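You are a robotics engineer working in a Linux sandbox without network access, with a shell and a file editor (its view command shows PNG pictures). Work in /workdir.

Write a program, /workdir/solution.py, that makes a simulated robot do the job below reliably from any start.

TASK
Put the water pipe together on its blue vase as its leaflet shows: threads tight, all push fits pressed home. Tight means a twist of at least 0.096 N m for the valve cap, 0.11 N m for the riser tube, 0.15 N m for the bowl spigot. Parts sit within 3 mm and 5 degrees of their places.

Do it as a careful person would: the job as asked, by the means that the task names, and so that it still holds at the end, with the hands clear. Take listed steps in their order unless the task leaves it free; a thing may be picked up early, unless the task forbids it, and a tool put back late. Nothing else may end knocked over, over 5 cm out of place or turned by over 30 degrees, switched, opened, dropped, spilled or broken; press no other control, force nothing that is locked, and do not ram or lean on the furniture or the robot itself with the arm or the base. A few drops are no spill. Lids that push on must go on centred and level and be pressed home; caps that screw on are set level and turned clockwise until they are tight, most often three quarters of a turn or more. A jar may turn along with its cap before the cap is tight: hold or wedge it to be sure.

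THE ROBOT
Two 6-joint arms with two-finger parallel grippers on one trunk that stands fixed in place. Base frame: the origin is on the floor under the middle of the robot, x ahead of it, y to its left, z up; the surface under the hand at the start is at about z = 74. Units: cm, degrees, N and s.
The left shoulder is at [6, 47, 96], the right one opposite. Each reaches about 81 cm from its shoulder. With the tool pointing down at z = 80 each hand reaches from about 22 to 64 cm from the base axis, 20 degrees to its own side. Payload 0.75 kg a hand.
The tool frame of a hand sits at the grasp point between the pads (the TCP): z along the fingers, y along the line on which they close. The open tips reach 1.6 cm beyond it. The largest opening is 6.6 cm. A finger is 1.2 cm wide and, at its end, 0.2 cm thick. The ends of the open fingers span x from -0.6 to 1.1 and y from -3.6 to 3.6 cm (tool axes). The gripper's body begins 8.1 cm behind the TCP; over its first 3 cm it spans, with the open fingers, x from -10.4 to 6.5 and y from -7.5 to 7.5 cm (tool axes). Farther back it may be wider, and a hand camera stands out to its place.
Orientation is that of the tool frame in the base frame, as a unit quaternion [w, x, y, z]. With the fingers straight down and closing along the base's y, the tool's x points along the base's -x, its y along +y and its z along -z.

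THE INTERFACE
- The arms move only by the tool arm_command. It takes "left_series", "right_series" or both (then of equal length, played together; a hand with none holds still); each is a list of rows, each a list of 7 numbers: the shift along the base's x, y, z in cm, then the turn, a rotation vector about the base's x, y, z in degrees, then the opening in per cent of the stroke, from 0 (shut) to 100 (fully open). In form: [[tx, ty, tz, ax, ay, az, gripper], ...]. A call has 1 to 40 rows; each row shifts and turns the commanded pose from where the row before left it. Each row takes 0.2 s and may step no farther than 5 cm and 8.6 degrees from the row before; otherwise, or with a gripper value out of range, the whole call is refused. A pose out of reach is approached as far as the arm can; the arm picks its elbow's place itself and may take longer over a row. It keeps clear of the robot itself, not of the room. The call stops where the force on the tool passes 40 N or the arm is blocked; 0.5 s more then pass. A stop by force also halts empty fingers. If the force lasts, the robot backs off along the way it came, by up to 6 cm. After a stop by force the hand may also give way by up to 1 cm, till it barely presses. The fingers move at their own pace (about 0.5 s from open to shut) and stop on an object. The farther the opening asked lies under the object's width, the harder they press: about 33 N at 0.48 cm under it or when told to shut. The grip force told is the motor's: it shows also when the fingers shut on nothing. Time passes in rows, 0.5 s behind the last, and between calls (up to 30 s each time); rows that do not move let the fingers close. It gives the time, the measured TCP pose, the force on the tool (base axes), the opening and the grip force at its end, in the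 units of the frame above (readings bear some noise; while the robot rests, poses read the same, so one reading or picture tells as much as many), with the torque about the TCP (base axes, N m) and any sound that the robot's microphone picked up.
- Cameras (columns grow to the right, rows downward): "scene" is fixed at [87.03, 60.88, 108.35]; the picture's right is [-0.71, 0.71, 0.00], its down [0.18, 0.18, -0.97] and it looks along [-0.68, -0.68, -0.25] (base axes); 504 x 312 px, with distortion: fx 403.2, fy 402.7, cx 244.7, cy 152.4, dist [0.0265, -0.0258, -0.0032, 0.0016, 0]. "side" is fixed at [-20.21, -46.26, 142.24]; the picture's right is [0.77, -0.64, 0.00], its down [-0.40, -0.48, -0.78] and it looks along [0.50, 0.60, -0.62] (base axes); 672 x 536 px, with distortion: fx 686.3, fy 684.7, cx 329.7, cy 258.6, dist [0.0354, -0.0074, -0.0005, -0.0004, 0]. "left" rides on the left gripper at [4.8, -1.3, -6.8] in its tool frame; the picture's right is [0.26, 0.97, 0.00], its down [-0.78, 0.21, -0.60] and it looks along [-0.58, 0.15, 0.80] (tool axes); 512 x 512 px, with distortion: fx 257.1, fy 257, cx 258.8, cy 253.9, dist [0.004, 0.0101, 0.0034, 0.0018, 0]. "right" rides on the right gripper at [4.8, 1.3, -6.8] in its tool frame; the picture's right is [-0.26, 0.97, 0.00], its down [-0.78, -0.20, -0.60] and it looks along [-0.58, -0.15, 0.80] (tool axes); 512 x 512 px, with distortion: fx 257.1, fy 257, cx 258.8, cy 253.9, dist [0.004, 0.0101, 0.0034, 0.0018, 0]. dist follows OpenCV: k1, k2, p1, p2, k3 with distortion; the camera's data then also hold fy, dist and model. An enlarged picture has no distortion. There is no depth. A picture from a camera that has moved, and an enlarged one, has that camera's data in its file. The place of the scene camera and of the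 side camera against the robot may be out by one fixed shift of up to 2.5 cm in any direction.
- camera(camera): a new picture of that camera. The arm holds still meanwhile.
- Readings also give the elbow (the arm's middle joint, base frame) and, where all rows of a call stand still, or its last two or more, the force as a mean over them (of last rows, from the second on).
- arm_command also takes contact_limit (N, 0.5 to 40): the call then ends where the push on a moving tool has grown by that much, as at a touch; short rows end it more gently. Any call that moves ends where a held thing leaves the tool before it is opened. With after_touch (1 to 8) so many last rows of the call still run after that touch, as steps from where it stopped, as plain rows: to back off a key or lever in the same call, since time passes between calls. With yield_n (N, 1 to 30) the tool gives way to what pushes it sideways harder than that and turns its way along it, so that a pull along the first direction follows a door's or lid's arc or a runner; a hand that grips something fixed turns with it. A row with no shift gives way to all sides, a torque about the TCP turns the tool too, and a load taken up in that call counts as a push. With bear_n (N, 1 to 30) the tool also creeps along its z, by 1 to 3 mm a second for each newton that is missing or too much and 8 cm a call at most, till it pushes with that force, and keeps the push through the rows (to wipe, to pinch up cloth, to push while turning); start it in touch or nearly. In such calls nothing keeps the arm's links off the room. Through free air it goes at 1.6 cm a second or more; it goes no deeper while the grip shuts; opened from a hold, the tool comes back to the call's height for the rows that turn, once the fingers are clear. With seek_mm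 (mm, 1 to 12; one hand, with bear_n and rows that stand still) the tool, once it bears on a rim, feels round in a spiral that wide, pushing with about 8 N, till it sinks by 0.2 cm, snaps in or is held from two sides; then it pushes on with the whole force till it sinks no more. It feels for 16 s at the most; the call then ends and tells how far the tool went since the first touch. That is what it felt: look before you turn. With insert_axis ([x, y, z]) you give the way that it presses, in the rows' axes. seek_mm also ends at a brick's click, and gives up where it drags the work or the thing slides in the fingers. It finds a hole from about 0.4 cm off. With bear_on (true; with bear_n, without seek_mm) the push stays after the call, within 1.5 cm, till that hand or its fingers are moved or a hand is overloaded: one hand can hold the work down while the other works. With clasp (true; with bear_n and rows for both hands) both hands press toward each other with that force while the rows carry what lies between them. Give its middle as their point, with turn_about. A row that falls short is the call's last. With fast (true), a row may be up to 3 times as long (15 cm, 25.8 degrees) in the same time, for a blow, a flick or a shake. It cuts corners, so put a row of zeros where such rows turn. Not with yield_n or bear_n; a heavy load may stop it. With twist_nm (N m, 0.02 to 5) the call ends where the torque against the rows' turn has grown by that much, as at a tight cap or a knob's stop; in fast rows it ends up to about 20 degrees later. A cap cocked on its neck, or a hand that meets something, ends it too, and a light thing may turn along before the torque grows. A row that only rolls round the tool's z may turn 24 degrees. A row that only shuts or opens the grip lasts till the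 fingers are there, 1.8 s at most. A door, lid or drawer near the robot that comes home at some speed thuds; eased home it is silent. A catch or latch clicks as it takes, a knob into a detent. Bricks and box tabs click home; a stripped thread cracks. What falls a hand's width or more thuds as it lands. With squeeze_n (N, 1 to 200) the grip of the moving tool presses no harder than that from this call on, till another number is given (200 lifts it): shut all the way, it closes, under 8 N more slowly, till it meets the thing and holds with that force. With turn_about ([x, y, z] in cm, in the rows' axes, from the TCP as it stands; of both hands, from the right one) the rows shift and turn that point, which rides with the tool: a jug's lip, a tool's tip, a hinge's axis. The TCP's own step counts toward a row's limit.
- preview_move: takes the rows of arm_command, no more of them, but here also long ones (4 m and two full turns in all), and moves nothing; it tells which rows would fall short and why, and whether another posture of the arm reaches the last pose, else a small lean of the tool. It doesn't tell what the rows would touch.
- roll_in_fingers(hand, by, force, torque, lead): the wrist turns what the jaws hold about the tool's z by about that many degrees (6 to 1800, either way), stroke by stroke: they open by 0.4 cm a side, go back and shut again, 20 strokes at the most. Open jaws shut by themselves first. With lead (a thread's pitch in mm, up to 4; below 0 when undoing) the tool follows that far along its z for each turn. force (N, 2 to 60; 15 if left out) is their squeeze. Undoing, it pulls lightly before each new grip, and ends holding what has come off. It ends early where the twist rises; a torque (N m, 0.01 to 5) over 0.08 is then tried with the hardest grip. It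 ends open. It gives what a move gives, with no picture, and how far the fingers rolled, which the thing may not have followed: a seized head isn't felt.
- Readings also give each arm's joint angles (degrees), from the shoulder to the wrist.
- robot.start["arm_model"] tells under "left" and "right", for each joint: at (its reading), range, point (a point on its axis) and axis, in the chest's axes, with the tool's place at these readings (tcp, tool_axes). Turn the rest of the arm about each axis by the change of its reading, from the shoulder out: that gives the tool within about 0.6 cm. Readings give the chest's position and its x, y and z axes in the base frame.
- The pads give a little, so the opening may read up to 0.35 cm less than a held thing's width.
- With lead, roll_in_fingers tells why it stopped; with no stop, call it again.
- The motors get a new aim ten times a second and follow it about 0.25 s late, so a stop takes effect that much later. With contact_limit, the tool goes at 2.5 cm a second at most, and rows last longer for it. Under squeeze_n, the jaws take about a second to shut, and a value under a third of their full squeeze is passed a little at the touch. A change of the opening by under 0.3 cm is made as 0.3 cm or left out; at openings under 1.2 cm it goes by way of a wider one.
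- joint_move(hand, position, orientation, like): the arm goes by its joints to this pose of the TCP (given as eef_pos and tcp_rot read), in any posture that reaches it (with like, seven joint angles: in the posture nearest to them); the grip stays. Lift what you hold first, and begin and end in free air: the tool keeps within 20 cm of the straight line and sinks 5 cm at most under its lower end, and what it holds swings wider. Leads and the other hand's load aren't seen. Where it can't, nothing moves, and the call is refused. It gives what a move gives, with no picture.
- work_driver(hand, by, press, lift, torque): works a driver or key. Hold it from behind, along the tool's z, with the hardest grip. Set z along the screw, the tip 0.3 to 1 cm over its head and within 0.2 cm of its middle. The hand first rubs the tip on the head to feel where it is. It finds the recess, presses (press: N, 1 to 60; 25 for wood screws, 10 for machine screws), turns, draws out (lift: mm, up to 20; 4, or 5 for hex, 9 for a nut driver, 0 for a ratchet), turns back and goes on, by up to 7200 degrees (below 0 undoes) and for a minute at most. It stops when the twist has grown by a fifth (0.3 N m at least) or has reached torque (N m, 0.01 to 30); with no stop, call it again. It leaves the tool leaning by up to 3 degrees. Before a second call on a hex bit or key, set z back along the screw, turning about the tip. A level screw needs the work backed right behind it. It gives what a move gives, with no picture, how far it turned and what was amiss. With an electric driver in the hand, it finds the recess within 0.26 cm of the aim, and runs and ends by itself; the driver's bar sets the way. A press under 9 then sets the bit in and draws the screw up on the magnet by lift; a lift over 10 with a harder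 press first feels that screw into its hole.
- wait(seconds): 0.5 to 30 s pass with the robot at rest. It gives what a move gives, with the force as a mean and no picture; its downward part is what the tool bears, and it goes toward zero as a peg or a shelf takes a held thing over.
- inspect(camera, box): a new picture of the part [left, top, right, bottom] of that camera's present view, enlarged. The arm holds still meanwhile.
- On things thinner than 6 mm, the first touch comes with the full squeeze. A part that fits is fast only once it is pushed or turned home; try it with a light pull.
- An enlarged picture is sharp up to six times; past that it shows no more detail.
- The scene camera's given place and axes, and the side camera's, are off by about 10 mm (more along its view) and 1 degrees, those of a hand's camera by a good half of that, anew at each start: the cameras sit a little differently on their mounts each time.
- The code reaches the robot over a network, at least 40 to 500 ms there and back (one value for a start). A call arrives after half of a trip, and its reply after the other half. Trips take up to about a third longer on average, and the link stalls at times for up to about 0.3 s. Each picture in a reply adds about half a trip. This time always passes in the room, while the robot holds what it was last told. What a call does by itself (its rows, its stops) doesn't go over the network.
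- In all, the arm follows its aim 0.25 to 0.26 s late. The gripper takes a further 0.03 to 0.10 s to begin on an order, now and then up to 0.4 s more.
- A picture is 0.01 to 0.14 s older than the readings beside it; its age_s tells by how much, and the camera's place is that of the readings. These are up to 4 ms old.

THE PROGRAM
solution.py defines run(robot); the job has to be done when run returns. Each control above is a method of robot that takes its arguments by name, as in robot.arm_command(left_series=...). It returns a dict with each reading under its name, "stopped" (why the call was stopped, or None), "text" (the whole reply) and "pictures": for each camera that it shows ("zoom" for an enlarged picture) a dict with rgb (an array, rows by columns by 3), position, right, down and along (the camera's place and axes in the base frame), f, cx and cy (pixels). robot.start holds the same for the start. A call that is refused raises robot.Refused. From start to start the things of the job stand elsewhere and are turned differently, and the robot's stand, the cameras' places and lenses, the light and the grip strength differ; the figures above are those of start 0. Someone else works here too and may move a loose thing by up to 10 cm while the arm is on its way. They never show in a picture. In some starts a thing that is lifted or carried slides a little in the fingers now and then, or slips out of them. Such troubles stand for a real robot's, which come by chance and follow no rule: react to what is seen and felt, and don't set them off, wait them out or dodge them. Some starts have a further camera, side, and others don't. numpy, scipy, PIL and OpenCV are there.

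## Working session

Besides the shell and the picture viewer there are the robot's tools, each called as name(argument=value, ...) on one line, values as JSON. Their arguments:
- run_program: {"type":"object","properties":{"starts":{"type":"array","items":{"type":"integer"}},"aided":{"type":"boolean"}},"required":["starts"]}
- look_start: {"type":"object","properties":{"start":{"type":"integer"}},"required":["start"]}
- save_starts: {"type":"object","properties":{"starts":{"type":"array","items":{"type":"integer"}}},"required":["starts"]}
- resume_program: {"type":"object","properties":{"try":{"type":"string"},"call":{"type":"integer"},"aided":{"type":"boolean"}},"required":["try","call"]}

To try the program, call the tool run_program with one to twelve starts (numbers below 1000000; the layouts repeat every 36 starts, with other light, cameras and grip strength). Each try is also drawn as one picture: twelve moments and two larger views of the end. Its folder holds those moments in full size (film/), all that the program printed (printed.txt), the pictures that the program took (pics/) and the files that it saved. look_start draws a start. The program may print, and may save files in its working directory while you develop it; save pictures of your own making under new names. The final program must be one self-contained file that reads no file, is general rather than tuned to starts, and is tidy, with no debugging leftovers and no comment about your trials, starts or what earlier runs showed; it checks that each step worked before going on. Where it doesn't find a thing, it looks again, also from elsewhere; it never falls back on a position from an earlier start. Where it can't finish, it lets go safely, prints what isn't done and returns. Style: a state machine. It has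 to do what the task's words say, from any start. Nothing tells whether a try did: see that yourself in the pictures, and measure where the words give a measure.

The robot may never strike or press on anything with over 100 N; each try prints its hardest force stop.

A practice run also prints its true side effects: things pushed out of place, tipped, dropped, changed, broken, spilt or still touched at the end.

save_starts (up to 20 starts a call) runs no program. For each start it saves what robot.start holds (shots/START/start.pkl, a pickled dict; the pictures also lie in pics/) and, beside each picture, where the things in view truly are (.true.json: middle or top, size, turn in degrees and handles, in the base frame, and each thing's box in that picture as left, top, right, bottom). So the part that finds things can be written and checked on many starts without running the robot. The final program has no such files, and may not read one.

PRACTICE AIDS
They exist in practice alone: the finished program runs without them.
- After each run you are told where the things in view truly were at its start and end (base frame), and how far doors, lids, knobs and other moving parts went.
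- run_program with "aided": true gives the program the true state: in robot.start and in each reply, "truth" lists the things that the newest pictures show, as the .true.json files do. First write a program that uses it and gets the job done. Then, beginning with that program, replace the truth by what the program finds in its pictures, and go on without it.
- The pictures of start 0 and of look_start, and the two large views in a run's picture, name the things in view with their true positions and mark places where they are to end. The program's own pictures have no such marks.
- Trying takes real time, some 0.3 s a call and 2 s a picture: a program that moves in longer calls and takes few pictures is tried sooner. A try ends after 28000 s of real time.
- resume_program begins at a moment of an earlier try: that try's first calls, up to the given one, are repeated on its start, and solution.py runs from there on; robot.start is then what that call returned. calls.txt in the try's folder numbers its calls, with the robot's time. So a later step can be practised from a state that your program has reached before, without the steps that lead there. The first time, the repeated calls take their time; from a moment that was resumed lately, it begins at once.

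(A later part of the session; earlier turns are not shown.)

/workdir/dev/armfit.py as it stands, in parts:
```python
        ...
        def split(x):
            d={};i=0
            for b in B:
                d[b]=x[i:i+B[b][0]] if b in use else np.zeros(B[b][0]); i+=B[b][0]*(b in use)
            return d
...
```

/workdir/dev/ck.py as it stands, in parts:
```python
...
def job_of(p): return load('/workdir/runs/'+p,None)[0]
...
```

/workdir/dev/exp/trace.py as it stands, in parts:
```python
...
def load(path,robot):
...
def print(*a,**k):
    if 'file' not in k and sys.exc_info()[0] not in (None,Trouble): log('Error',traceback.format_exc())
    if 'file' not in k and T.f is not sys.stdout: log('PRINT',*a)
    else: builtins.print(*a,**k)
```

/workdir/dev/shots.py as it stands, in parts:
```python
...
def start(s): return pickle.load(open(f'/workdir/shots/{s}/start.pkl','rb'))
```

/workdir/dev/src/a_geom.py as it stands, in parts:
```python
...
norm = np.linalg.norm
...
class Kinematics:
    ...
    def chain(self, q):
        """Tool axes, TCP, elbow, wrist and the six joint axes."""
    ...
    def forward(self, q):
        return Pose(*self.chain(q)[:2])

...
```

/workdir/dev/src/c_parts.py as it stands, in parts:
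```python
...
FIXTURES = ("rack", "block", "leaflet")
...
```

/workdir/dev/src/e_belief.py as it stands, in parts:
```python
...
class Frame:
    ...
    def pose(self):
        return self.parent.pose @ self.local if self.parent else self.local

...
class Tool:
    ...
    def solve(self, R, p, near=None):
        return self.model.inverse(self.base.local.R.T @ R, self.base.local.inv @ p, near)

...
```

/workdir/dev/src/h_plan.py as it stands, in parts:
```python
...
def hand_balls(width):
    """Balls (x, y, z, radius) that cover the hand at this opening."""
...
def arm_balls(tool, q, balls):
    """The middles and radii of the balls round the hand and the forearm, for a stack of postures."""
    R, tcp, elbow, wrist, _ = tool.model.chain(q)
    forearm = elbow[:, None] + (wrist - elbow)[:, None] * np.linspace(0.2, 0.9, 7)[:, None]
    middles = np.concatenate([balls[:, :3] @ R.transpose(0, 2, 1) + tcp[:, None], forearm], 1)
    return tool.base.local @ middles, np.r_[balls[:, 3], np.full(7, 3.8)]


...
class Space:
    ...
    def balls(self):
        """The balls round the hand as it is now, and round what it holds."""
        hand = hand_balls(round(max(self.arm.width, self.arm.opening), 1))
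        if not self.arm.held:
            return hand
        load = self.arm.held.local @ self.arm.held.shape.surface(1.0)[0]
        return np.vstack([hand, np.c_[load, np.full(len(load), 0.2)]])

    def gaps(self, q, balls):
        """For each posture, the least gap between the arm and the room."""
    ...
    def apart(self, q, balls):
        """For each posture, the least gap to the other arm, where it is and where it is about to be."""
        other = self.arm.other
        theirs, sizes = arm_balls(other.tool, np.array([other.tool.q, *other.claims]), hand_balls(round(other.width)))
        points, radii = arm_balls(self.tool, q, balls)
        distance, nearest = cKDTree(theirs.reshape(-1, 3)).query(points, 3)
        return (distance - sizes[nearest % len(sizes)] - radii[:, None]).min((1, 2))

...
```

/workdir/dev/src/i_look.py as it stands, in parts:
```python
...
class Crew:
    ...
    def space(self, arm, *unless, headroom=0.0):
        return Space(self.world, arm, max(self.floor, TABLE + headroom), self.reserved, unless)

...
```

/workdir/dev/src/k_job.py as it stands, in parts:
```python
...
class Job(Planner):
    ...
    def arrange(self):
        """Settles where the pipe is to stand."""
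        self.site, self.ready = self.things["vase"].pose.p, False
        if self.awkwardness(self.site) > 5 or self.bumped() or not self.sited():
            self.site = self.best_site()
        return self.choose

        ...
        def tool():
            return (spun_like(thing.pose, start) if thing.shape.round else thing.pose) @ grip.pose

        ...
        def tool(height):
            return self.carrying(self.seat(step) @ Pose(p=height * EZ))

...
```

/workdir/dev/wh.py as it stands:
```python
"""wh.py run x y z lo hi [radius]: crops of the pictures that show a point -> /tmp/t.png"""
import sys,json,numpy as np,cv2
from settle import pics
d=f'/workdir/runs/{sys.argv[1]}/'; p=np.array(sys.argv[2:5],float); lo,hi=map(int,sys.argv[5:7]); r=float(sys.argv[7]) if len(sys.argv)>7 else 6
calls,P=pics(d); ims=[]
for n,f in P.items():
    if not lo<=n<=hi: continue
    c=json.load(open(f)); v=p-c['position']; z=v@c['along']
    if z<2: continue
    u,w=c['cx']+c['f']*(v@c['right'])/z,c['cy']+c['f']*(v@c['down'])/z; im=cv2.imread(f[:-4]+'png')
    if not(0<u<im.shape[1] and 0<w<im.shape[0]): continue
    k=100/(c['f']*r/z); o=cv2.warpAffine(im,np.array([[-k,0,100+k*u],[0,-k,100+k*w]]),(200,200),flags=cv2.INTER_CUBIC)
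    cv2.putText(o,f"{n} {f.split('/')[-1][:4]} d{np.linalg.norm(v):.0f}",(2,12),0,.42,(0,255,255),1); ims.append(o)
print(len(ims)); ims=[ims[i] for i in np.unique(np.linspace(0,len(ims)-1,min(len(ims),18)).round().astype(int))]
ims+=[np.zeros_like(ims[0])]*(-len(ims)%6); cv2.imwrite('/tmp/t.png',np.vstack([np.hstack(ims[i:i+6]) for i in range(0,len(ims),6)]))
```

```bash
cd /workdir/dev; cat > q_tmp.py <<'E'
from tv import *
import pickle
def moves(run):
    f=open(f'/workdir/runs/{run}/moves.pk','rb'); o=[]
    while True:
        try: o.append(pickle.load(f))
        except EOFError: return o
j=job_of('043_start138/ck_0293_take.pkl')
m=[m for m in moves('043_start138') if m[0]==294][0]
arm=j.arms[1]; print(arm.hand, j.things['vase'].pose.p, arm.other.tool.pose.p, arm.other.tool.q.round(0))
arm.opening=3.8; arm.width=3.8
sp=j.space(arm); a,b=m[5][2],m[5][-1]
print(len(m[5]), m[5].round(1))
q=np.linspace(a,b,7)+arm.tool.q-arm.tool.motors
R,tcp,el,wr,_=arm.tool.model.chain(q)
for k in range(7):
    pts,rad=arm_balls(arm.tool,q[[k]],sp.balls()); d=sp.tree.query(pts[0])[0]-rad; i=d.argmin()
    print(q[k].round(0),'tcp',tcp[k].round(1),'wr',wr[k].round(1),'el',el[k].round(1),'gap',sp.gaps(q[[k]],sp.balls()).round(2),'apart',sp.apart(q[[k]],sp.balls()).round(1),i,len(rad),pts[0][i].round(1),d[i].round(1))
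print(R[-1].round(2))
E
python3 q_tmp.py; grep -n " vase ok\|white seal ok" ../runs/043_start138/log.txt | awk -F: '$2+0>230 && $2+0<330' | cut -c1-170; ls ../runs/043_start138/film
```

```text
right [33.9  -7.35 74.  ] [33.69  9.64 86.23] [ 38.  31. 131. -34. -65. -58.]
10 [[ 54.4  23.6  82.3  -1.2  72.   26.9]
 [ 47.6  19.1 124.2 -34.5 -61.  -54.9]
 [ 47.6  20.2 123.6 -34.3 -61.  -54.9]
 [ 47.6  36.5 121.7 -31.5 -73.1 -63. ]
 [ 47.6  36.5 121.7 -31.5 -73.1 -63. ]
 [ 47.6  36.5 121.7 -31.5 -73.1 -63. ]
 [ 47.6  36.5 121.7 -31.5 -73.1 -63. ]
 [ 47.6  36.5 121.7 -31.5 -73.1 -63. ]
 [ 47.6  36.5 121.7 -31.5 -73.1 -63. ]
 [ 47.6  36.5 121.7 -31.5 -73.1 -63. ]]
[ 50.  21. 124. -33. -63. -54.] tcp [30.9 -1.7 98.6] wr [ 27.3 -21.3  97.4] el [ 16.3 -34.6 122. ] gap [2.5] apart [12.1] 29 78 [31.7 -9.3 92.4] 5.0
[ 50.  23. 124. -33. -65. -55.] tcp [30.9 -1.6 97. ] wr [ 27.4 -21.2  95.9] el [ 17.1 -33.6 121.2] gap [2.5] apart [10.9] 29 78 [31.8 -9.2 90.9] 3.5
[ 50.  26. 124. -32. -67. -57.] tcp [31.  -1.5 95.5] wr [ 27.5 -21.1  94.4] el [ 17.8 -32.7 120.3] gap [2.01] apart [9.8] 29 78 [31.9 -9.1 89.4] 2.0
[ 50.  29. 123. -32. -69. -58.] tcp [31.  -1.5 94. ] wr [ 27.5 -21.1  92.9] el [ 18.6 -31.9 119.4] gap [0.48] apart [8.9] 29 78 [31.9 -9.1 87.9] 0.5
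[ 50.  31. 123. -31. -71. -59.] tcp [31.  -1.5 92.5] wr [ 27.5 -21.1  91.4] el [ 19.3 -31.  118.5] gap [-1.03] apart [8.2] 29 78 [31.9 -9.1 86.3] -1.0
[ 50.  34. 123. -31. -73. -61.] tcp [30.9 -1.6 90.9] wr [ 27.4 -21.2  89.8] el [ 19.9 -30.2 117.5] gap [-1.79] apart [7.8] 29 78 [31.8 -9.2 84.8] -1.8
[ 50.  37. 123. -30. -75. -62.] tcp [30.9 -1.7 89.4] wr [ 27.3 -21.4  88.3] el [ 20.6 -29.5 116.4] gap [-1.68] apart [7.8] 28 78 [32.4 -9.6 85.7] -1.7
[[ 0.94 -0.29  0.18]
 [-0.16  0.1   0.98]
 [-0.3  -0.95  0.05]]
149:231   check l white seal ok 0.85 0.92 3 [29.59 33.16 75.23] t0.3 TRUE [30.8, 31.9, 75.2] t0 y53
151:233   check l white seal ok 0.83 0.88 0 [29.58 33.14 75.24] t0.3 TRUE [30.8, 31.9, 75.2] t0 y53
156:238   check l white seal ok 0.75 0.78 0 [29.32 33.19 79.75] t2.6 loc [ 1.26 -2.2   3.2 ] TRUE [30.6, 32.0, 79.8] t2 y52
162:240   check l white seal ok 0.76 0.78 0 [33.7  -7.35 88.54] t0.4 loc [ 1.28 -2.21  3.19] TRUE [32.3, -8.8, 88.5] t0 y122
165:242   check r white seal ok 0.89 0.64 1 [33.78 -7.45 88.49] t0.5 loc [ 1.26 -2.21  3.22] TRUE [32.3, -8.9, 88.5] t0 y122
167:243   check r white seal ok 0.89 0.74 0 [33.78 -7.46 88.48] t0.5 loc [ 1.26 -2.21  3.23] TRUE [32.3, -8.9, 88.5] t0 y122
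172:247   check r white seal ok 0.88 0.93 2 [33.94 -7.26 86.53] t0.3 loc [ 1.27 -2.21  3.21] TRUE [32.4, -8.7, 86.5] t0 y122
174:248   check r white seal ok 0.87 0.94 0 [33.93 -7.26 86.53] t0.3 loc [ 1.27 -2.21  3.21] TRUE [32.4, -8.7, 86.5] t0 y122
179:252   check l white seal ok 0.78 0.79 0 [34.07 -7.45 86.23] t0.3 loc [ 1.27 -2.2   3.22] TRUE [32.6, -8.9, 86.2] t0 y122
181:253   check r white seal ok 0.88 0.92 0 [34.08 -7.45 86.22] t0.3 loc [ 1.27 -2.2   3.22] TRUE [32.6, -8.9, 86.2] t0 y122
186:257   check r white seal ok 0.83 0.89 0 [34.12 -7.25 85.56] t0.3 loc [ 1.28 -2.21  3.19] TRUE [32.6, -8.7, 85.5] t0 y122
189:259   check r white seal ok 0.88 0.8 0 [34.06 -7.25 84.64] t0.3 loc [ 1.29 -2.21  3.18] TRUE [32.6, -8.7, 84.6] t0 y122
193:262   check r white seal ok 0.9 0.87 4 [34.08 -7.27 84.27] t0.1 loc [-0.   -0.01  9.02] TRUE [32.6, -8.8, 84.3] t0 y120
200:265   check r white seal ok 0.78 0.89 3 [33.97 -7.22 84.25] t0.2 loc [-0.01 -0.01  8.99] TRUE [32.6, -8.8, 84.3] t0 y120
217:279   check l white seal ok 0.87 0.81 0 [33.91 -7.37 84.2 ] t0.3 loc [-0.01 -0.01  8.95] TRUE [32.6, -8.8, 84.2] t0 y120
219:280   check l white seal ok 0.91 0.82 0 [33.88 -7.35 84.2 ] t0.3 loc [-0.   -0.01  8.94] TRUE [32.6, -8.8, 84.2] t0 y120
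00_0s.png
01_52s.png
02_114s.png
03_245s.png
04_399s.png
05_660s.png
06_907s.png
07_1119s.png
08_1380s.png
09_1883s.png
10_2316s.png
11_2817s.png
```

```bash
cd /workdir/dev; W=150 ./rg 043_start141 760 775 | grep -v " pipe "| cut -c1-150; echo; W=150 ./rg 043_start117 896 916 | cut -c1-150; echo;  W=150 ./rg 043_start139 108 124 | cut -c1-150
```

```text
760 r 3 [43.23 -16.75 89.91] F [-0.6 -5. 0.9] w 0.0 21.8 
761 r 1 [44.46 -17.92 89.97] F [5.4 -0.4 1.2] w 3.43 0.0 
762 r valve cap ok 0.66 0.16 24 [41.78 -16.36 88.74] t1.9 loc [-4.09 0.07 10.86] TRUE [41.2 -16.2 88.6] t0
763 r 40 [39.42 -13.9 90.26] F [-1. 8.8 2.3] w 3.46 0.1 
764 r 6 [39.31 -14.31 90.34] F [-3. 3.7 2.7] w 3.46 0.0 
765 r 10 [39.34 -14.32 90.34] F [-14.9 -4.4 6.] w 3.43 0.1 miss [-22.1 20.2 3.4]
766 r 7 [40.03 -14.27 90.37] F [-18.1 1.8 10.5] w 3.3 0.1 miss [-14.9 20.6 3.7]
767 r 7 [40.56 -14.56 90.27] F [-18.1 8.2 13.] w 3.23 0.1 {'heard': 'pop'} miss [-9.4 17.7 2.6]
768 r 7 [40.55 -14.58 90.27] F [-0.7 0.3 2.8] w 3.5 0.1 STOP 5: the arm was blocked 
768 PRINT In 'screw': the right arm was stopped: STOP 5: the arm was blocked.
768 STATE recover valve cap 1495s cpu 421 269M
769 r 1 [40.27 -14.25 90.3] F [0.8 3.2 1.3] w 4.29 0.0 
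770 r 6 [40.26 -14.31 93.31] F [0.1 -0.7 -3.] w 4.29 0.0 miss [0.1 -0.8 -6.8]
771 l 1 [37.12 -7.76 88.72] F [0. 0.4 0.5] w 3.7 0.0 
772 l 8 [35.12 -4.67 89.88] F [3.4 -5.6 -3.4] w 3.7 0.0 miss [-1.4 -3. 0.3]
772 STATE choose valve cap 1501s cpu 421 269M
773 r 27 [34.75 -22.73 101.85] F [4.1 2.3 2.1] w 6.6 0.0 
774 Z ball 87.4/88.3/89.3 white 83.0/84.3/85.5 hub 77.0/83.1/89.1 valve 87.7/88.7/89.7 black 88.1/89.0/90.0
774 MOVED vase 0.41
774 r vase ok 0.63 0.59 18 [40.77 -11.8 79.29] t0.3 TRUE [40.5 -11.5 79.2] t0
775 Z ball 87.4/88.3/89.3 white 83.0/84.3/85.5 hub 77.0/83.1/89.1 valve 87.7/88.7/89.7 black 88.1/89.0/90.0
775 r black seal ok 0.73 0.79 2 [38.64 -7.98 88.95] t0.3 loc [4.11 0.01 11.15] TRUE [38.4 -8.0 89.0] t0
775 r hub ok 0.49 0.54 1 [40.74 -11.57 82.95] t0.3 loc [-0.02 -0.03 -6.05] TRUE [40.5 -11.5 83.1] t0
775 STATE fasten valve cap 1507s cpu 429 269M
775 STATE steady valve cap 1507s cpu 429 269M
775 HOLD 4.84 [4.6 0. 9.7] [-0.95 0. -0.31] 21

896 pipe ris?38 hos49 [45.94 -18.58] 125 [45.1 -18.3 83.0] 125.0 t0
896 l dish ok 0.63 0.82 0 [45.89 -18.56 95.7] t0.4 loc [0.01 0.01 7.23] TRUE [45.1 -18.3 95.6] t0
897 pipe ris?38 hos53 [45.94 -18.59] 125 [45.1 -18.3 83.0] 125.0 t0
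897 l dish ok 0.68 0.82 0 [45.89 -18.56 95.71] t0.4 loc [0.01 0.02 7.24] TRUE [45.1 -18.3 95.6] t0
897 CONFIRM dish True 0.14 0.19 0
897 STATE choose bowl spigot 1762s cpu 413 308M
897 ERRAND left bowl spigot 25.03 fit [0. 2.2] tilts 60.08 60.48
897 STATE take bowl spigot 1762s cpu 415 308M
898 l 36 [54.87 22.68 78.45] F [0.1 0.9 1.9] w 3.04 0.0 
899 l bowl spigot ok 0.69 1.0 2 [60.14 19.3 75.45] t0.2 TRUE [58.9 19.7 75.4] t0
900 l 8 [56.72 21.28 77.38] F [-3.6 3.2 2.8] w 3.04 0.0 miss [-0. 0.7 -1.1]
901 l bowl spigot ok 0.77 1.0 0 [60.11 19.29 75.46] t0.3 TRUE [58.9 19.7 75.4] t0
902 l 5 [58.2 20.41 77.52] F [-6.9 4.3 11.5] w 3.04 0.1 miss [2.5 -1.1 8.6]
903 l 5 [58.33 20.34 77.68] F [-6.8 4.2 20.2] w 3.04 0.0 miss [3.8 -1.9 10.5]
904 l 5 [58.32 20.33 77.61] F [-11.6 6.3 27.7] w 3.04 0.1 miss [3.9 -2.1 9.6]
905 l 5 [58.36 20.38 77.53] F [-7.9 5.1 31.1] w 3.04 0.0 miss [4.1 -1.4 8.7]
906 l 4 [58.36 20.38 77.51] F [-6.9 5. 36.] w 3.04 0.1 miss [4.2 -1.6 8.4]
906 PRINT In 'take': the left hand met something on its way.
906 STATE recover bowl spigot 1785s cpu 416 308M
907 l 1 [58.36 20.37 77.51] F [-8.6 4.9 36.2] w 3.84 0.0 
908 l 9 [54.17 22.48 77.13] F [7. -2.9 3.1] w 3.84 0.1 miss [-9.2 3.6 -26.]
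908 STATE choose bowl spigot 1788s cpu 416 308M
908 ERRAND left bowl spigot 29.06 fit [0. 2.2] tilts 60.26 60.48
908 STATE take bowl spigot 1788s cpu 418 308M
909 r 22 [26.7 -42.79 110.56] F [-0.6 0.6 -2.1] w 1.28 0.1 
910 l 33 [63.5 31.6 85.76] F [0.5 -1.8 -2.7] w 3.04 0.0 {'left ': "row 6 (row 6: the arm can't take that pose from this posture; short by 0.8 cm and 1
911 l 26 [63.51 31.51 85.82] F [0.1 -0.5 -1.3] w 3.04 0.0 {'left ': "row 1 (row 1: the arm can't take that pose from this posture; short by 0.8 cm and
911 PRINT In 'take': the left arm found no clear way.
911 STATE recover bowl spigot 1801s cpu 421 308M
911 STATE choose bowl spigot 1801s cpu 421 308M
911 ERRAND left bowl spigot 29.18 fit [0. 2.2] tilts 60.15 60.48
911 STATE take bowl spigot 1801s cpu 422 308M
912 l 25 [54.29 18.81 80.45] F [-3. 3.4 3.7] w 3.04 0.0 
913 l bowl spigot ok 0.82 1.0 0 [60.11 19.28 75.46] t0.4 TRUE [58.9 19.7 75.4] t0
914 l 8 [56.61 19.28 77.71] F [-4.3 1.4 3.7] w 3.04 0.0 miss [0.6 1.6 0.1]
915 l bowl spigot ok 0.77 1.0 0 [60.13 19.28 75.46] t0.4 TRUE [58.9 19.7 75.4] t0
916 l 5 [57.97 19.1 76.91] F [-5.3 3.4 2.6] w 3.04 0.1 miss [0.2 -0.8 0.2]

108 FOUND r lid 0.78 weak 0.72 [24.56 -24.6 75.6] t0.4 TRUE [24.3 -24.8 75.6] t0
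109 l 24 [27.74 42.87 110.92] F [3.3 -1.3 2.4] w 6.6 0.0 
110 r 36 [21.74 -0.98 101.48] F [0.4 -7.5 -0.3] w 6.6 0.0 
111 sheet 83.32 [67.6 -3. 74.] -6.0
111 STATE arrange white seal 200s cpu 78 219M
111 STATE choose white seal 200s cpu 78 219M
111 STATE make_site white seal 200s cpu 78 219M
111 ERRAND right orange seal 11.43 [32. -25. 76.3] [0. 0.4] tilts 12.33 12.0
111 STATE take white seal 200s cpu 90 219M
112 r 33 [50.45 -7.19 80.72] F [-5.2 -5.1 0.6] w 4.7 0.1 
113 r orange seal ok 0.56 1.0 0 [51.31 -6.19 73.98] t179.4 TRUE [51.2 -6.4 75.0] t0
114 FOUND r orange seal 0.78 weak 0.73 [51.32 -6.19 75.11] t0.2 TRUE [51.2 -6.4 75.0] t0
114 PRINT In 'take': the orange seal is not where it was.
114 STATE recover white seal 221s cpu 91 219M
115 r 1 [50.46 -7.14 80.71] F [-8.6 -7.6 1.5] w 5.5 0.0 
116 r 2 [50.52 -7.04 80.89] F [3.8 3.2 0.2] w 5.5 0.2 miss [0.7 1. 1.3]
116 STATE choose white seal 225s cpu 91 219M
116 STATE make_site white seal 225s cpu 91 219M
116 ERRAND right vase 3.81 [39. -9. 74.] [0. 9.4] tilts 23.95 24.0
116 STATE take white seal 225s cpu 95 219M
117 r 24 [39.24 -0.38 89.35] F [1.2 0.3 2.1] w 6.6 0.1 
118 r vase False 0.06 0.74 -1 [40.58 1.47 79.29] t0.2 TRUE [39.4 -5.0 79.2] t0
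119 l 25 [36.44 11.2 94.9] F [0.6 -0.3 1.9] w 6.6 0.1 
120 l vase False 0.06 1.0 -1 [40.58 1.47 79.29] t0.2 TRUE [39.4 -5.0 79.2] t0
120 PRINT In 'take': the vase was not seen where it should be.
120 STATE recover white seal 242s cpu 98 219M
121 r 1 [39.15 -0.42 89.13] F [0.6 -0.5 1.6] w 6.6 0.0 
122 r 4 [39.11 -0.47 89.33] F [4.4 5.6 -2.3] w 6.6 0.1 miss [0.1 0.2 -0.1]
122 STATE choose white seal 247s cpu 98 219M
123 l 16 [36.45 11.31 94.86] F [3.4 -4. -0.8] w 6.6 0.0 
124 l vase False 0.08 1.0 -1 [40.58 1.47 79.29] t0.2 TRUE [39.4 -5.0 79.2] t0
```

```bash
cd /workdir/dev; W=190 ./rg 043_start141 725 763 | grep -v " pipe "| cut -c1-190 | tail -48; grep -n "^7[56][0-9] " ../runs/043_start141/log.txt | grep -o "^[0-9]*:7[56][0-9].*Mz [-0-9.]*" | sed 's/.*:\(7[0-9]*\).*Mz/\1/' | tr '\n' ';'; python3 wh.py 043_start117 58 21 77 890 906 8 2>&1 | tail -5
```

```text
725 r 2 [42.47 -14.91 89.79] F [5. 8.2 0.8] w 2.38 30.3 
726 r 2 [42.44 -14.91 89.79] F [6.1 8.3 0.3] w 2.34 29.5 
727 r 2 [42.34 -14.88 89.77] F [5.9 7.4 0.3] w 2.31 30.5 
728 r 1 [43.02 -15.87 89.86] F [4.3 3.9 -2.2] w 3.53 0.1 
729 r valve cap ok 0.61 1.0 5 [42.78 -15.63 88.61] t0.5 loc [-4.07 0.07 10.74] TRUE [42.7 -15.5 88.6] t0
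730 r 37 [43.38 -16.47 90.48] F [2.2 0.3 -4.4] w 3.53 0.3 
731 r 7 [43.41 -16.43 90.48] F [-1.6 -1.2 4.3] w 3.53 0.5 miss [9.3 -7.9 6.1]
732 r 5 [42.16 -15.61 89.47] F [-0.2 0.6 0.8] w 3.53 0.1 miss [-3.2 0.2 -4.1]
733 r 5 [42.45 -15.8 89.77] F [-5.8 -5.2 -1.6] w 3.53 0.0 miss [-0.5 -1.8 -1.1]
734 r 5 [42.59 -15.59 89.93] F [5.2 4.5 -2.1] w 3.53 0.0 miss [1.1 0.4 0.7]
735 r 1 [42.58 -15.58 89.93] F [5.7 5.4 0.] w 2.18 29.8 
736 r 2 [42.7 -15.63 89.95] F [8. 4.5 2.3] w 2.11 30.0 
737 r 2 [42.82 -15.67 89.93] F [4.5 0.7 0.4] w 1.98 29.5 
738 r 2 [42.93 -15.73 89.94] F [5.6 1. 5.] w 1.91 29.4 
739 r 2 [43.29 -15.93 89.98] F [2.6 3.1 -0.1] w 0.0 22.4 STOP 2: the held thing left the tool 
740 r 3 [43.12 -16.15 89.99] F [1.6 -1.2 0.3] w 0.0 22.4 
741 r 3 [43.18 -16.29 89.97] F [3. -3.1 0.7] w 0.0 22.9 
742 r 3 [43.28 -16.44 89.98] F [2.2 -5.2 1.1] w 0.0 22.7 
743 r 3 [43.32 -16.58 89.99] F [-2.1 -7.1 0.6] w 0.0 22.8 
744 r 3 [43.39 -16.58 89.97] F [-1.7 -7.5 1.8] w 0.0 22.7 
745 r 3 [43.38 -16.44 89.95] F [-0.6 -3.7 1.5] w 0.0 22.5 
746 r 3 [43.28 -16.01 89.95] F [-0.7 -3.3 0.6] w 0.0 22.6 
747 r 3 [43.36 -16.12 89.95] F [-2.1 -5.8 0.2] w 0.0 21.9 
748 r 3 [43.48 -16.29 89.97] F [-1.1 -6.3 1.4] w 0.0 22.0 
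749 r 3 [43.66 -16.54 89.96] F [-3.5 -8.1 0.4] w 0.0 22.3 
750 r 3 [43.74 -16.74 89.96] F [-3.8 -9.5 1.4] w 0.0 22.4 
751 r 3 [43.83 -16.82 89.96] F [-0.9 -6.5 4.4] w 0.0 22.7 
752 r 3 [43.84 -16.36 89.96] F [3.8 -1. 1.3] w 0.0 22.7 
753 r 3 [43.85 -16.43 89.91] F [7.7 1.4 3.4] w 0.0 22.4 
754 r 5 [43.83 -16.75 89.79] F [10.1 1.7 3.5] w 0.0 22.8 
755 r 3 [43.84 -17.02 89.79] F [8. 0.8 2.4] w 0.0 22.4 
756 r 5 [43.74 -17.03 89.8] F [6.4 -0.8 0.6] w 0.0 21.9 
757 r 3 [43.4 -16.36 89.91] F [5.9 2.4 -2.3] w 0.0 22.5 
758 r 4 [43.27 -16.51 89.9] F [9.9 5.6 0.2] w 0.0 22.1 
759 r 5 [43.22 -16.64 89.9] F [3.1 -1.7 1.3] w 0.0 22.0 
760 r 3 [43.23 -16.75 89.91] F [-0.6 -5. 0.9] w 0.0 21.8 
761 r 1 [44.46 -17.92 89.97] F [5.4 -0.4 1.2] w 3.43 0.0 
762 r valve cap ok 0.66 0.16 24 [41.78 -16.36 88.74] t1.9 loc [-4.09 0.07 10.86] TRUE [41.2 -16.2 88.6] t0
763 r 40 [39.42 -13.9 90.26] F [-1. 8.8 2.3] w 3.46 0.1 
750 0.14;751 0.11;752 0.1;753 0.12;754 0.11;755 0.07;756 0.11;757 0.06;758 0.07;759 0.08;760 0.11;761 -0.04;763 -0.19;764 -0.27;765 -0.2;766 -0.19;767 -0.14;768 -0.07;769 -0.1;1
```

```bash
cd /workdir/dev; awk '$1+0>=690 && $1+0<=740' ../runs/043_start141/log.txt | grep "arm_ r" | sed -e 's/ *\. arm_ r / /' -e 's/\[ */[/g' | awk '{print}' | sed -e 's/  */ /g' | cut -c1-90; grep "HOLD" ../runs/043_start141/log.txt; awk '/STATE screw valve/{f=1} f&&n++<14' ../runs/043_start141/log.txt | cut -c1-120
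```

```text
690 5 [42.78 -15.19 89.87] F [4.1 7. 1.4] Mz 0.08 w 2.44 29.4 
691 3 [42.79 -15.14 89.87] F [1.5 5.3 0.1] Mz 0.1 w 2.44 29.9 
692 3 [42.81 -15.08 89.85] F [5.5 9.3 0. ] Mz 0.08 w 2.44 30.3 
693 3 [42.83 -15.07 89.85] F [8.6 11.4 0.6] Mz 0.1 w 2.44 30.7 
694 3 [42.76 -15.16 89.86] F [7.6 10. -0.4] Mz 0.09 w 2.44 30.3 
695 3 [42.79 -15.19 89.86] F [8.1 11. -0.8] Mz 0.1 w 2.44 30.2 
696 3 [42.82 -15.2 89.86] F [7.1 7.8 -0.1] Mz 0.09 w 2.44 30.2 
697 3 [42.75 -15.32 89.83] F [5.2 7.4 -0.4] Mz 0.04 w 2.44 29.7 
698 1 [42.76 -15.8 89.66] F [4.9 4.6 -0.7] Mz 0.05 w 3.43 0.1 
700 40 [42.41 -16.54 89.93] F [-3.6 -4.1 -6.7] Mz -0.1 w 3.46 0.7 
701 5 [42.16 -16.26 90.07] F [0. -0.5 -0.8] Mz -0.1 w 3.43 0.1 
702 5 [42.22 -16.15 89.64] F [-5.2 -5.6 -0.6] Mz 0.09 w 3.43 0.1 miss [-2.8 -4.6 -3.1]
703 5 [42.58 -15.79 89.81] F [3.3 2.1 -2.2] Mz -0.01 w 3.43 0.0 miss [1. -1.1 -1.2]
704 4 [42.52 -15.79 89.9 ] F [1.5 0.9 -3.5] Mz 0.01 w 3.43 0.0 miss [0.4 -0.9 -0.5]
705 1 [42.51 -15.63 89.91] F [3.9 2.4 -0.6] Mz 0.02 w 2.38 30.3 
706 4 [42.63 -15.73 89.88] F [6.6 4.2 0.6] Mz 0.09 w 2.38 30.0 
707 3 [42.64 -15.89 89.89] F [2.4 -1.5 1. ] Mz 0.09 w 2.38 30.5 
708 4 [42.64 -16.04 89.89] F [-5.9 -7.8 0.1] Mz 0.15 w 2.38 30.3 
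709 3 [42.72 -16.08 89.91] F [-6.9 -11.4 0.1] Mz 0.12 w 2.38 30.2 
710 3 [42.83 -16.09 89.9 ] F [-7.5 -11.2 0.6] Mz 0.1 w 2.38 30.1 
711 4 [42.86 -16.08 89.9 ] F [1.6 -4.7 -0.9] Mz 0.11 w 2.38 29.7 
712 4 [42.78 -16.08 89.9 ] F [-6.2 -8.2 -0.9] Mz 0.13 w 2.38 30.4 
713 3 [42.91 -15.94 89.94] F [-7.9 -10.5 0. ] Mz 0.16 w 2.38 30.2 
714 2 [42.97 -15.86 89.91] F [-0.4 -3. -0.1] Mz 0.1 w 2.38 30.6 
715 3 [42.92 -15.81 89.91] F [-1.5 -3.6 -1. ] Mz 0.08 w 2.38 29.9 
716 3 [42.83 -15.71 89.93] F [-0.7 -1.6 0. ] Mz 0.1 w 2.38 29.9 
717 3 [42.73 -15.58 89.9 ] F [-1.5 -3.6 0.7] Mz 0.11 w 2.38 29.9 
718 4 [42.62 -15.45 89.9 ] F [-2.3 -2.1 -0.2] Mz 0.1 w 2.38 29.7 
719 3 [42.55 -15.32 89.9 ] F [-4.6 -2.8 0.4] Mz 0.09 w 2.38 30.1 
720 3 [42.52 -15.16 89.9 ] F [-0.8 2.2 -1. ] Mz 0.09 w 2.38 29.8 
721 3 [42.5 -15.04 89.84] F [6. 8. 0.6] Mz 0.15 w 2.38 29.8 
722 3 [42.49 -14.96 89.84] F [3.7 5.7 -0.3] Mz 0.12 w 2.38 29.8 
723 3 [42.49 -14.91 89.81] F [7.6 8.6 0. ] Mz 0.19 w 2.38 29.5 
724 2 [42.48 -14.91 89.79] F [7. 9.9 0. ] Mz 0.23 w 2.38 30.2 
725 2 [42.47 -14.91 89.79] F [5. 8.2 0.8] Mz 0.21 w 2.38 30.3 
726 2 [42.44 -14.91 89.79] F [6.1 8.3 0.3] Mz 0.29 w 2.34 29.5 
727 2 [42.34 -14.88 89.77] F [5.9 7.4 0.3] Mz 0.32 w 2.31 30.5 
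728 1 [43.02 -15.87 89.86] F [4.3 3.9 -2.2] Mz 0.09 w 3.53 0.1 
730 37 [43.38 -16.47 90.48] F [2.2 0.3 -4.4] Mz -0.16 w 3.53 0.3 
731 7 [43.41 -16.43 90.48] F [-1.6 -1.2 4.3] Mz -0.18 w 3.53 0.5 miss [9.3 -7.9 6.1]
732 5 [42.16 -15.61 89.47] F [-0.2 0.6 0.8] Mz -0.04 w 3.53 0.1 miss [-3.2 0.2 -4.1]
733 5 [42.45 -15.8 89.77] F [-5.8 -5.2 -1.6] Mz -0.05 w 3.53 0.0 miss [-0.5 -1.8 -1.1]
734 5 [42.59 -15.59 89.93] F [5.2 4.5 -2.1] Mz 0.08 w 3.53 0.0 miss [1.1 0.4 0.7]
735 1 [42.58 -15.58 89.93] F [5.7 5.4 0. ] Mz 0.09 w 2.18 29.8 
736 2 [42.7 -15.63 89.95] F [8. 4.5 2.3] Mz 0.23 w 2.11 30.0 
737 2 [42.82 -15.67 89.93] F [4.5 0.7 0.4] Mz 0.18 w 1.98 29.5 
738 2 [42.93 -15.73 89.94] F [5.6 1. 5. ] Mz 0.31 w 1.91 29.4 
739 2 [43.29 -15.93 89.98] F [2.6 3.1 -0.1] Mz -0.01 w 0.0 22.4 stopped in row 2 (right ha
740 3 [43.12 -16.15 89.99] F [1.6 -1.2 0.3] Mz 0.1 w 0.0 22.4 
625 HOLD 4.88 [4.6 0.  9.7] [-0.95  0.   -0.31] 23
775 HOLD 4.84 [4.6 0.  9.7] [-0.95  0.   -0.31] 21
951 HOLD 4.83 [4.6 0.  9.7] [-0.95  0.   -0.31] 7
1341 HOLD 4.88 [4.6 0.  9.7] [-0.95  0.   -0.31] 23
635 STATE screw valve cap 1288s cpu 410 269M
636    . arm_ r 40  [ 42.73 -15.48  94.04] F [6.6 5.5 0.8] Mz -0.04 w 4.09 0.1  
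637    . arm_ r 1  [ 42.72 -15.48  94.04] F [5.9 5.4 0.3] Mz -0.08 w 4.09 0.0  
638   pipe vas71 whi73 bla57 hub?43 [ 41.15 -11.97] 119 [41.0, -11.8, 83.0] 119.0 t0
638   check r valve cap ok 0.66 1.0 1 [ 43.12 -15.58  88.85] t0.2 loc [-4.11 -0.01 10.98] TRUE [43.0, -15.4, 88.9] t0 y8
639    . arm_ r 3  [ 42.71 -15.48  93.85] F [ 6.2  6.2 -0.3] Mz 0.08 w 4.09 0.1  
640    . arm_ r 3  [ 42.6  -15.5   93.96] F [-1.  -1.  -3.7] Mz 0.07 w 4.09 0.0  
641    . arm_ r 2  [ 42.77 -15.47  94.14] F [-1.3 -1.1 -0.9] Mz 0.07 w 4.09 0.2  
642    . arm_ r 3  [ 42.75 -15.44  93.96] F [0.  1.3 2. ] Mz 0.08 w 4.09 0.0  
643    . arm_ r 2  [ 42.71 -15.4   93.95] F [-0.2 -0.1  0.5] Mz 0.12 w 4.09 0.1  
644    . arm_ r 9  [ 42.89 -15.6   90.01] F [0.3 0.9 2.1] Mz -0.03 w 3.5 0.2   miss [ 1.4 -0.2 -0.8]
645    . arm_ r 6  [ 42.75 -15.61  90.05] F [6.8 5.4 0.8] Mz 0.04 w 3.5 0.2   miss [ 0.1 -0.3 -0.3]
646    . arm_ r 1  [ 42.63 -15.56  90.06] F [2.9 1.7 0.9] Mz 0.05 w 2.48 30.1  
647    . arm_ r 4  [ 42.62 -15.47  90.04] F [-5.1 -3.4  0.3] Mz 0.08 w 2.48 29.4  
```

```bash
cd /workdir/dev; cat > q_tmp.py <<'E'
from tv import *
import pickle
def moves(run):
    f=open(f'/workdir/runs/{run}/moves.pk','rb'); o=[]
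    while True:
        try: o.append(pickle.load(f))
        except EOFError: return o
M=moves('043_start141')
for m in M:
    if m[0] in (696,697,698,700,701,702,724,725,726,727,728,730,731,732,733): print(m[0],'aim',m[5][-1].round(1),'mot',m[7].round(1),'aim-lag',(m[5][-1]-m[10][0]).round(2),m[11])
import glob
for d in sorted(glob.glob('/workdir/runs/043_start*')):
    M=moves(d.split('/')[-1]); j=job_of(glob.glob(d+'/ck_*arrange.pkl')[0][14:]); o=[]
    for a,b,c in zip(M,M[1:],M[2:]):
        if b[11]=='set_fingers' and a[11]=='move' and a[12] is False and c[12] is False and a[1]==b[1]==c[1] and abs(c[7][5]-c[6][5])>25:
            mod=j.arms[b[1]=='right'].model
            o.append(norm(mod.forward(b[7]).p-mod.forward(b[6]).p))
    print(d[-3:],np.round(o,1))
E
python3 q_tmp.py
```

```text
696 aim [ 39.8  27.5  79.    0.5  71.3 148.5] mot [ 40.4  29.1  79.4   1.   70.3 148. ] aim-lag [-0.59 -0.41  0.17 -0.52  0.98  0.54] move
697 aim [ 39.9  27.5  79.4   0.5  71.3 163.6] mot [ 40.4  29.   79.6   0.8  70.4 163.3] aim-lag [-0.52 -0.38  0.32 -0.31  0.84  0.32] move
698 aim [ 40.2  27.2  79.3   0.7  70.6 163.6] mot [ 40.2  28.9  80.    0.3  70.6 163.3] aim-lag [-0.03 -0.62 -0.14  0.38 -0.13  0.28] set_fingers
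701 aim [  40.6   26.5   80.1    0.9   70.9 -166.8] mot [  39.9   27.6   81.5    1.2   71.1 -166.7] aim-lag [ 0.71 -0.02 -0.8  -0.35 -0.29 -0.09] move
702 aim [  40.4   28.4   78.7    1.1   71.8 -166.2] mot [  39.9   28.8   80.3    1.3   72.1 -166.7] aim-lag [ 0.52  0.7  -1.03 -0.21 -0.32  0.51] move
724 aim [39.7 27.5 79.4  0.6 71.  93.3] mot [40.6 29.6 78.7  1.8 71.4 92.3] aim-lag [-0.96 -0.93  1.31 -1.18 -0.43  1.04] move
725 aim [39.7 27.5 79.5  0.6 70.9 98.4] mot [40.6 29.4 79.   1.8 71.  97.3] aim-lag [-0.96 -0.8   1.08 -1.19 -0.09  1.05] move
726 aim [ 39.7  27.4  79.6   0.6  70.9 103.4] mot [ 40.7  29.4  79.    1.8  71.  102.2] aim-lag [-1.01 -0.84  1.16 -1.19 -0.12  1.16] move
727 aim [ 39.7  27.4  79.7   0.6  70.9 108.4] mot [ 40.8  29.4  79.1   1.8  71.1 107.1] aim-lag [-1.1  -0.87  1.16 -1.18 -0.25  1.24] move
728 aim [ 40.5  27.5  78.9   1.6  71.  107.4] mot [ 39.5  29.1  79.3   1.4  71.3 107.7] aim-lag [ 1.   -0.43  0.15  0.3  -0.27 -0.3 ] set_fingers
730 aim [  40.7   26.6   80.     0.5   70.8 -166.7] mot [  38.9   28.    79.9    0.9   71.  -166.3] aim-lag [ 1.82 -0.28  0.63 -0.42 -0.21 -0.39] move
731 aim [  40.7   28.    80.1    0.5   70.6 -166.7] mot [  38.8   28.3   79.5    1.1   71.4 -166.4] aim-lag [ 1.9   0.87  1.19 -0.6  -0.83 -0.29] move
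732 aim [  40.7   28.    80.1    0.5   70.6 -166.7] mot [  40.8   28.8   80.6    0.4   70.7 -166.4] aim-lag [-0.08  0.34  0.04  0.11 -0.17 -0.3 ] move
733 aim [  40.3   28.5   78.6    0.3   71.8 -166.9] mot [  40.4   29.    79.7    0.4   71.8 -166.7] aim-lag [-0.12  0.62 -0.54 -0.09 -0.05 -0.22] move
117 [0.  0.1 0.1 0.  0.1 0.  0.1 0.1 0.1 0.1 0.1 0.1 0.1 0.1 0.1 0.1 0.  0.1 0.1]
119 [0.1 0.  0.  0.2 0.  0.1 0.2 0.  0.  0.1 0.  0.  0.1 0.  0.1 0.1 0.  0.1 0.1 0.1 0.  0.1]
124 [0.2 0.3 0.1 0.1 0.1 0.1 0.1 0.1 0.  0.2 0.  0.  0.  0.1 0.2 0.  0.  0.  0.1]
127 [0.2 0.  0.2 0.1 0.1 0.1 0.3 0.3 0.1 0.1 0.2 0.2 0.2 0.2 0.1 0.1 0.  0.  0.1]
131 [0.1 0.1 0.2 0.1 0.4 0.1 0.1 0.1 0.1 0.1 0.1 0.1 0.1 0.  0.1 0.1 0.2 0.1 0.1 0.2 0.1 0. ]
133 [0.1 0.1 0.2 0.  0.  0.  0.  0.  0.  0.1 0.  0.2 0.  0.2 0.1 0.1 0.1 0.1 0.2]
134 [0.1 0.  0.1 0.1 0.  0.1 0.1 0.1 0.1 0.1 0.1 0.1 0.1 0.1 0.1 0.1 0.1 0.1 0.1]
136 [0.3 0.  0.2 0.1 0.1 0.1 0.1 0.  0.2 0.1 0.1 0.1 0.1 0.  0.1 0.  0.  0.  0.1]
138 [0.1 0.  0.1 0.1 0.1 0.1 0.1 0.1 0.1 0.1 0.1 0.  0.  0.  0.3 0.1 0.1 0.1 0.1 0.1 0. ]
139 [0.1 0.1 0.2 0.  0.2 0.1 0.1 0.2 0.1 0.1 0.1 0.  0.1 0.  0.2 0.1 0.1 0.  0.  0.1 0.1 0.1]
141 [0.2 0.5 1.2 1.7 0.  0.1 0.2 0.1 0.2 0.2 0.1 0.2 0.1 0.3 0.1 0.3 0.1 0.  0.  0.2]
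142 [0.  0.1 0.  0.1 0.  0.1 0.1 0.1 0.1 0.1 0.2 0.  0.  0.1 0.1 0.  0.  0.  0. ]
```

```bash
cd /workdir/dev; python3 tv.py 043_start117:897 >/dev/null 2>&1; cat > q_tmp.py <<'E'
from tv import *
j=job_of('043_start117/ck_0897_take.pkl'); e=j.errand; arm=e.arm
t=e.start@e.grip.pose; q=arm.tool.solve(t.R,t.p)[0]; sp=j.space(arm,e.thing)
b=hand_balls(3.0); pts,rad=arm_balls(arm.tool,q[None],b); d=sp.tree.query(pts[0])[0]-rad
for i in np.argsort(d)[:3]: print(i,len(b),pts[0][i].round(1),rad[i],d[i].round(2))
lo=pts[0][:,2]-rad
for i in np.argsort(lo)[:40:4]: print('low',i,pts[0][i].round(1),lo[i].round(1))
print({n:th.pose.p.round(1) for n,th in j.things.items() if n in FIXTURES}, t.R.round(2))
E
python3 q_tmp.py
```

```text
63 71 [49.5 18.2 80.3] 2.0 5.17
56 71 [53.9 19.4 77.8] 1.15 5.67
51 71 [55.7 18.8 77.4] 0.794 6.1
low 30 [52.2 25.1 76.5] 74.2
low 5 [60.7 21.1 75.8] 75.7
low 1 [61.2 20.7 76. ] 75.9
low 4 [60.9 21.  76.3] 76.1
low 0 [61.4 20.6 76.4] 76.3
low 3 [61.2 20.9 76.8] 76.6
low 22 [56.8 24.7 77.8] 76.6
low 6 [60.9 21.2 77.2] 76.9
low 9 [60.4 21.7 77.8] 77.3
low 16 [58.8 23.3 78.4] 77.6
{'rack': array([49.6,  5.3, 74. ]), 'block': array([35.9, -9.2, 74. ]), 'leaflet': array([76.4, -5. , 74. ])} [[-0.44  0.48  0.76]
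 [ 0.24  0.88 -0.42]
 [-0.87 -0.   -0.5 ]]
```

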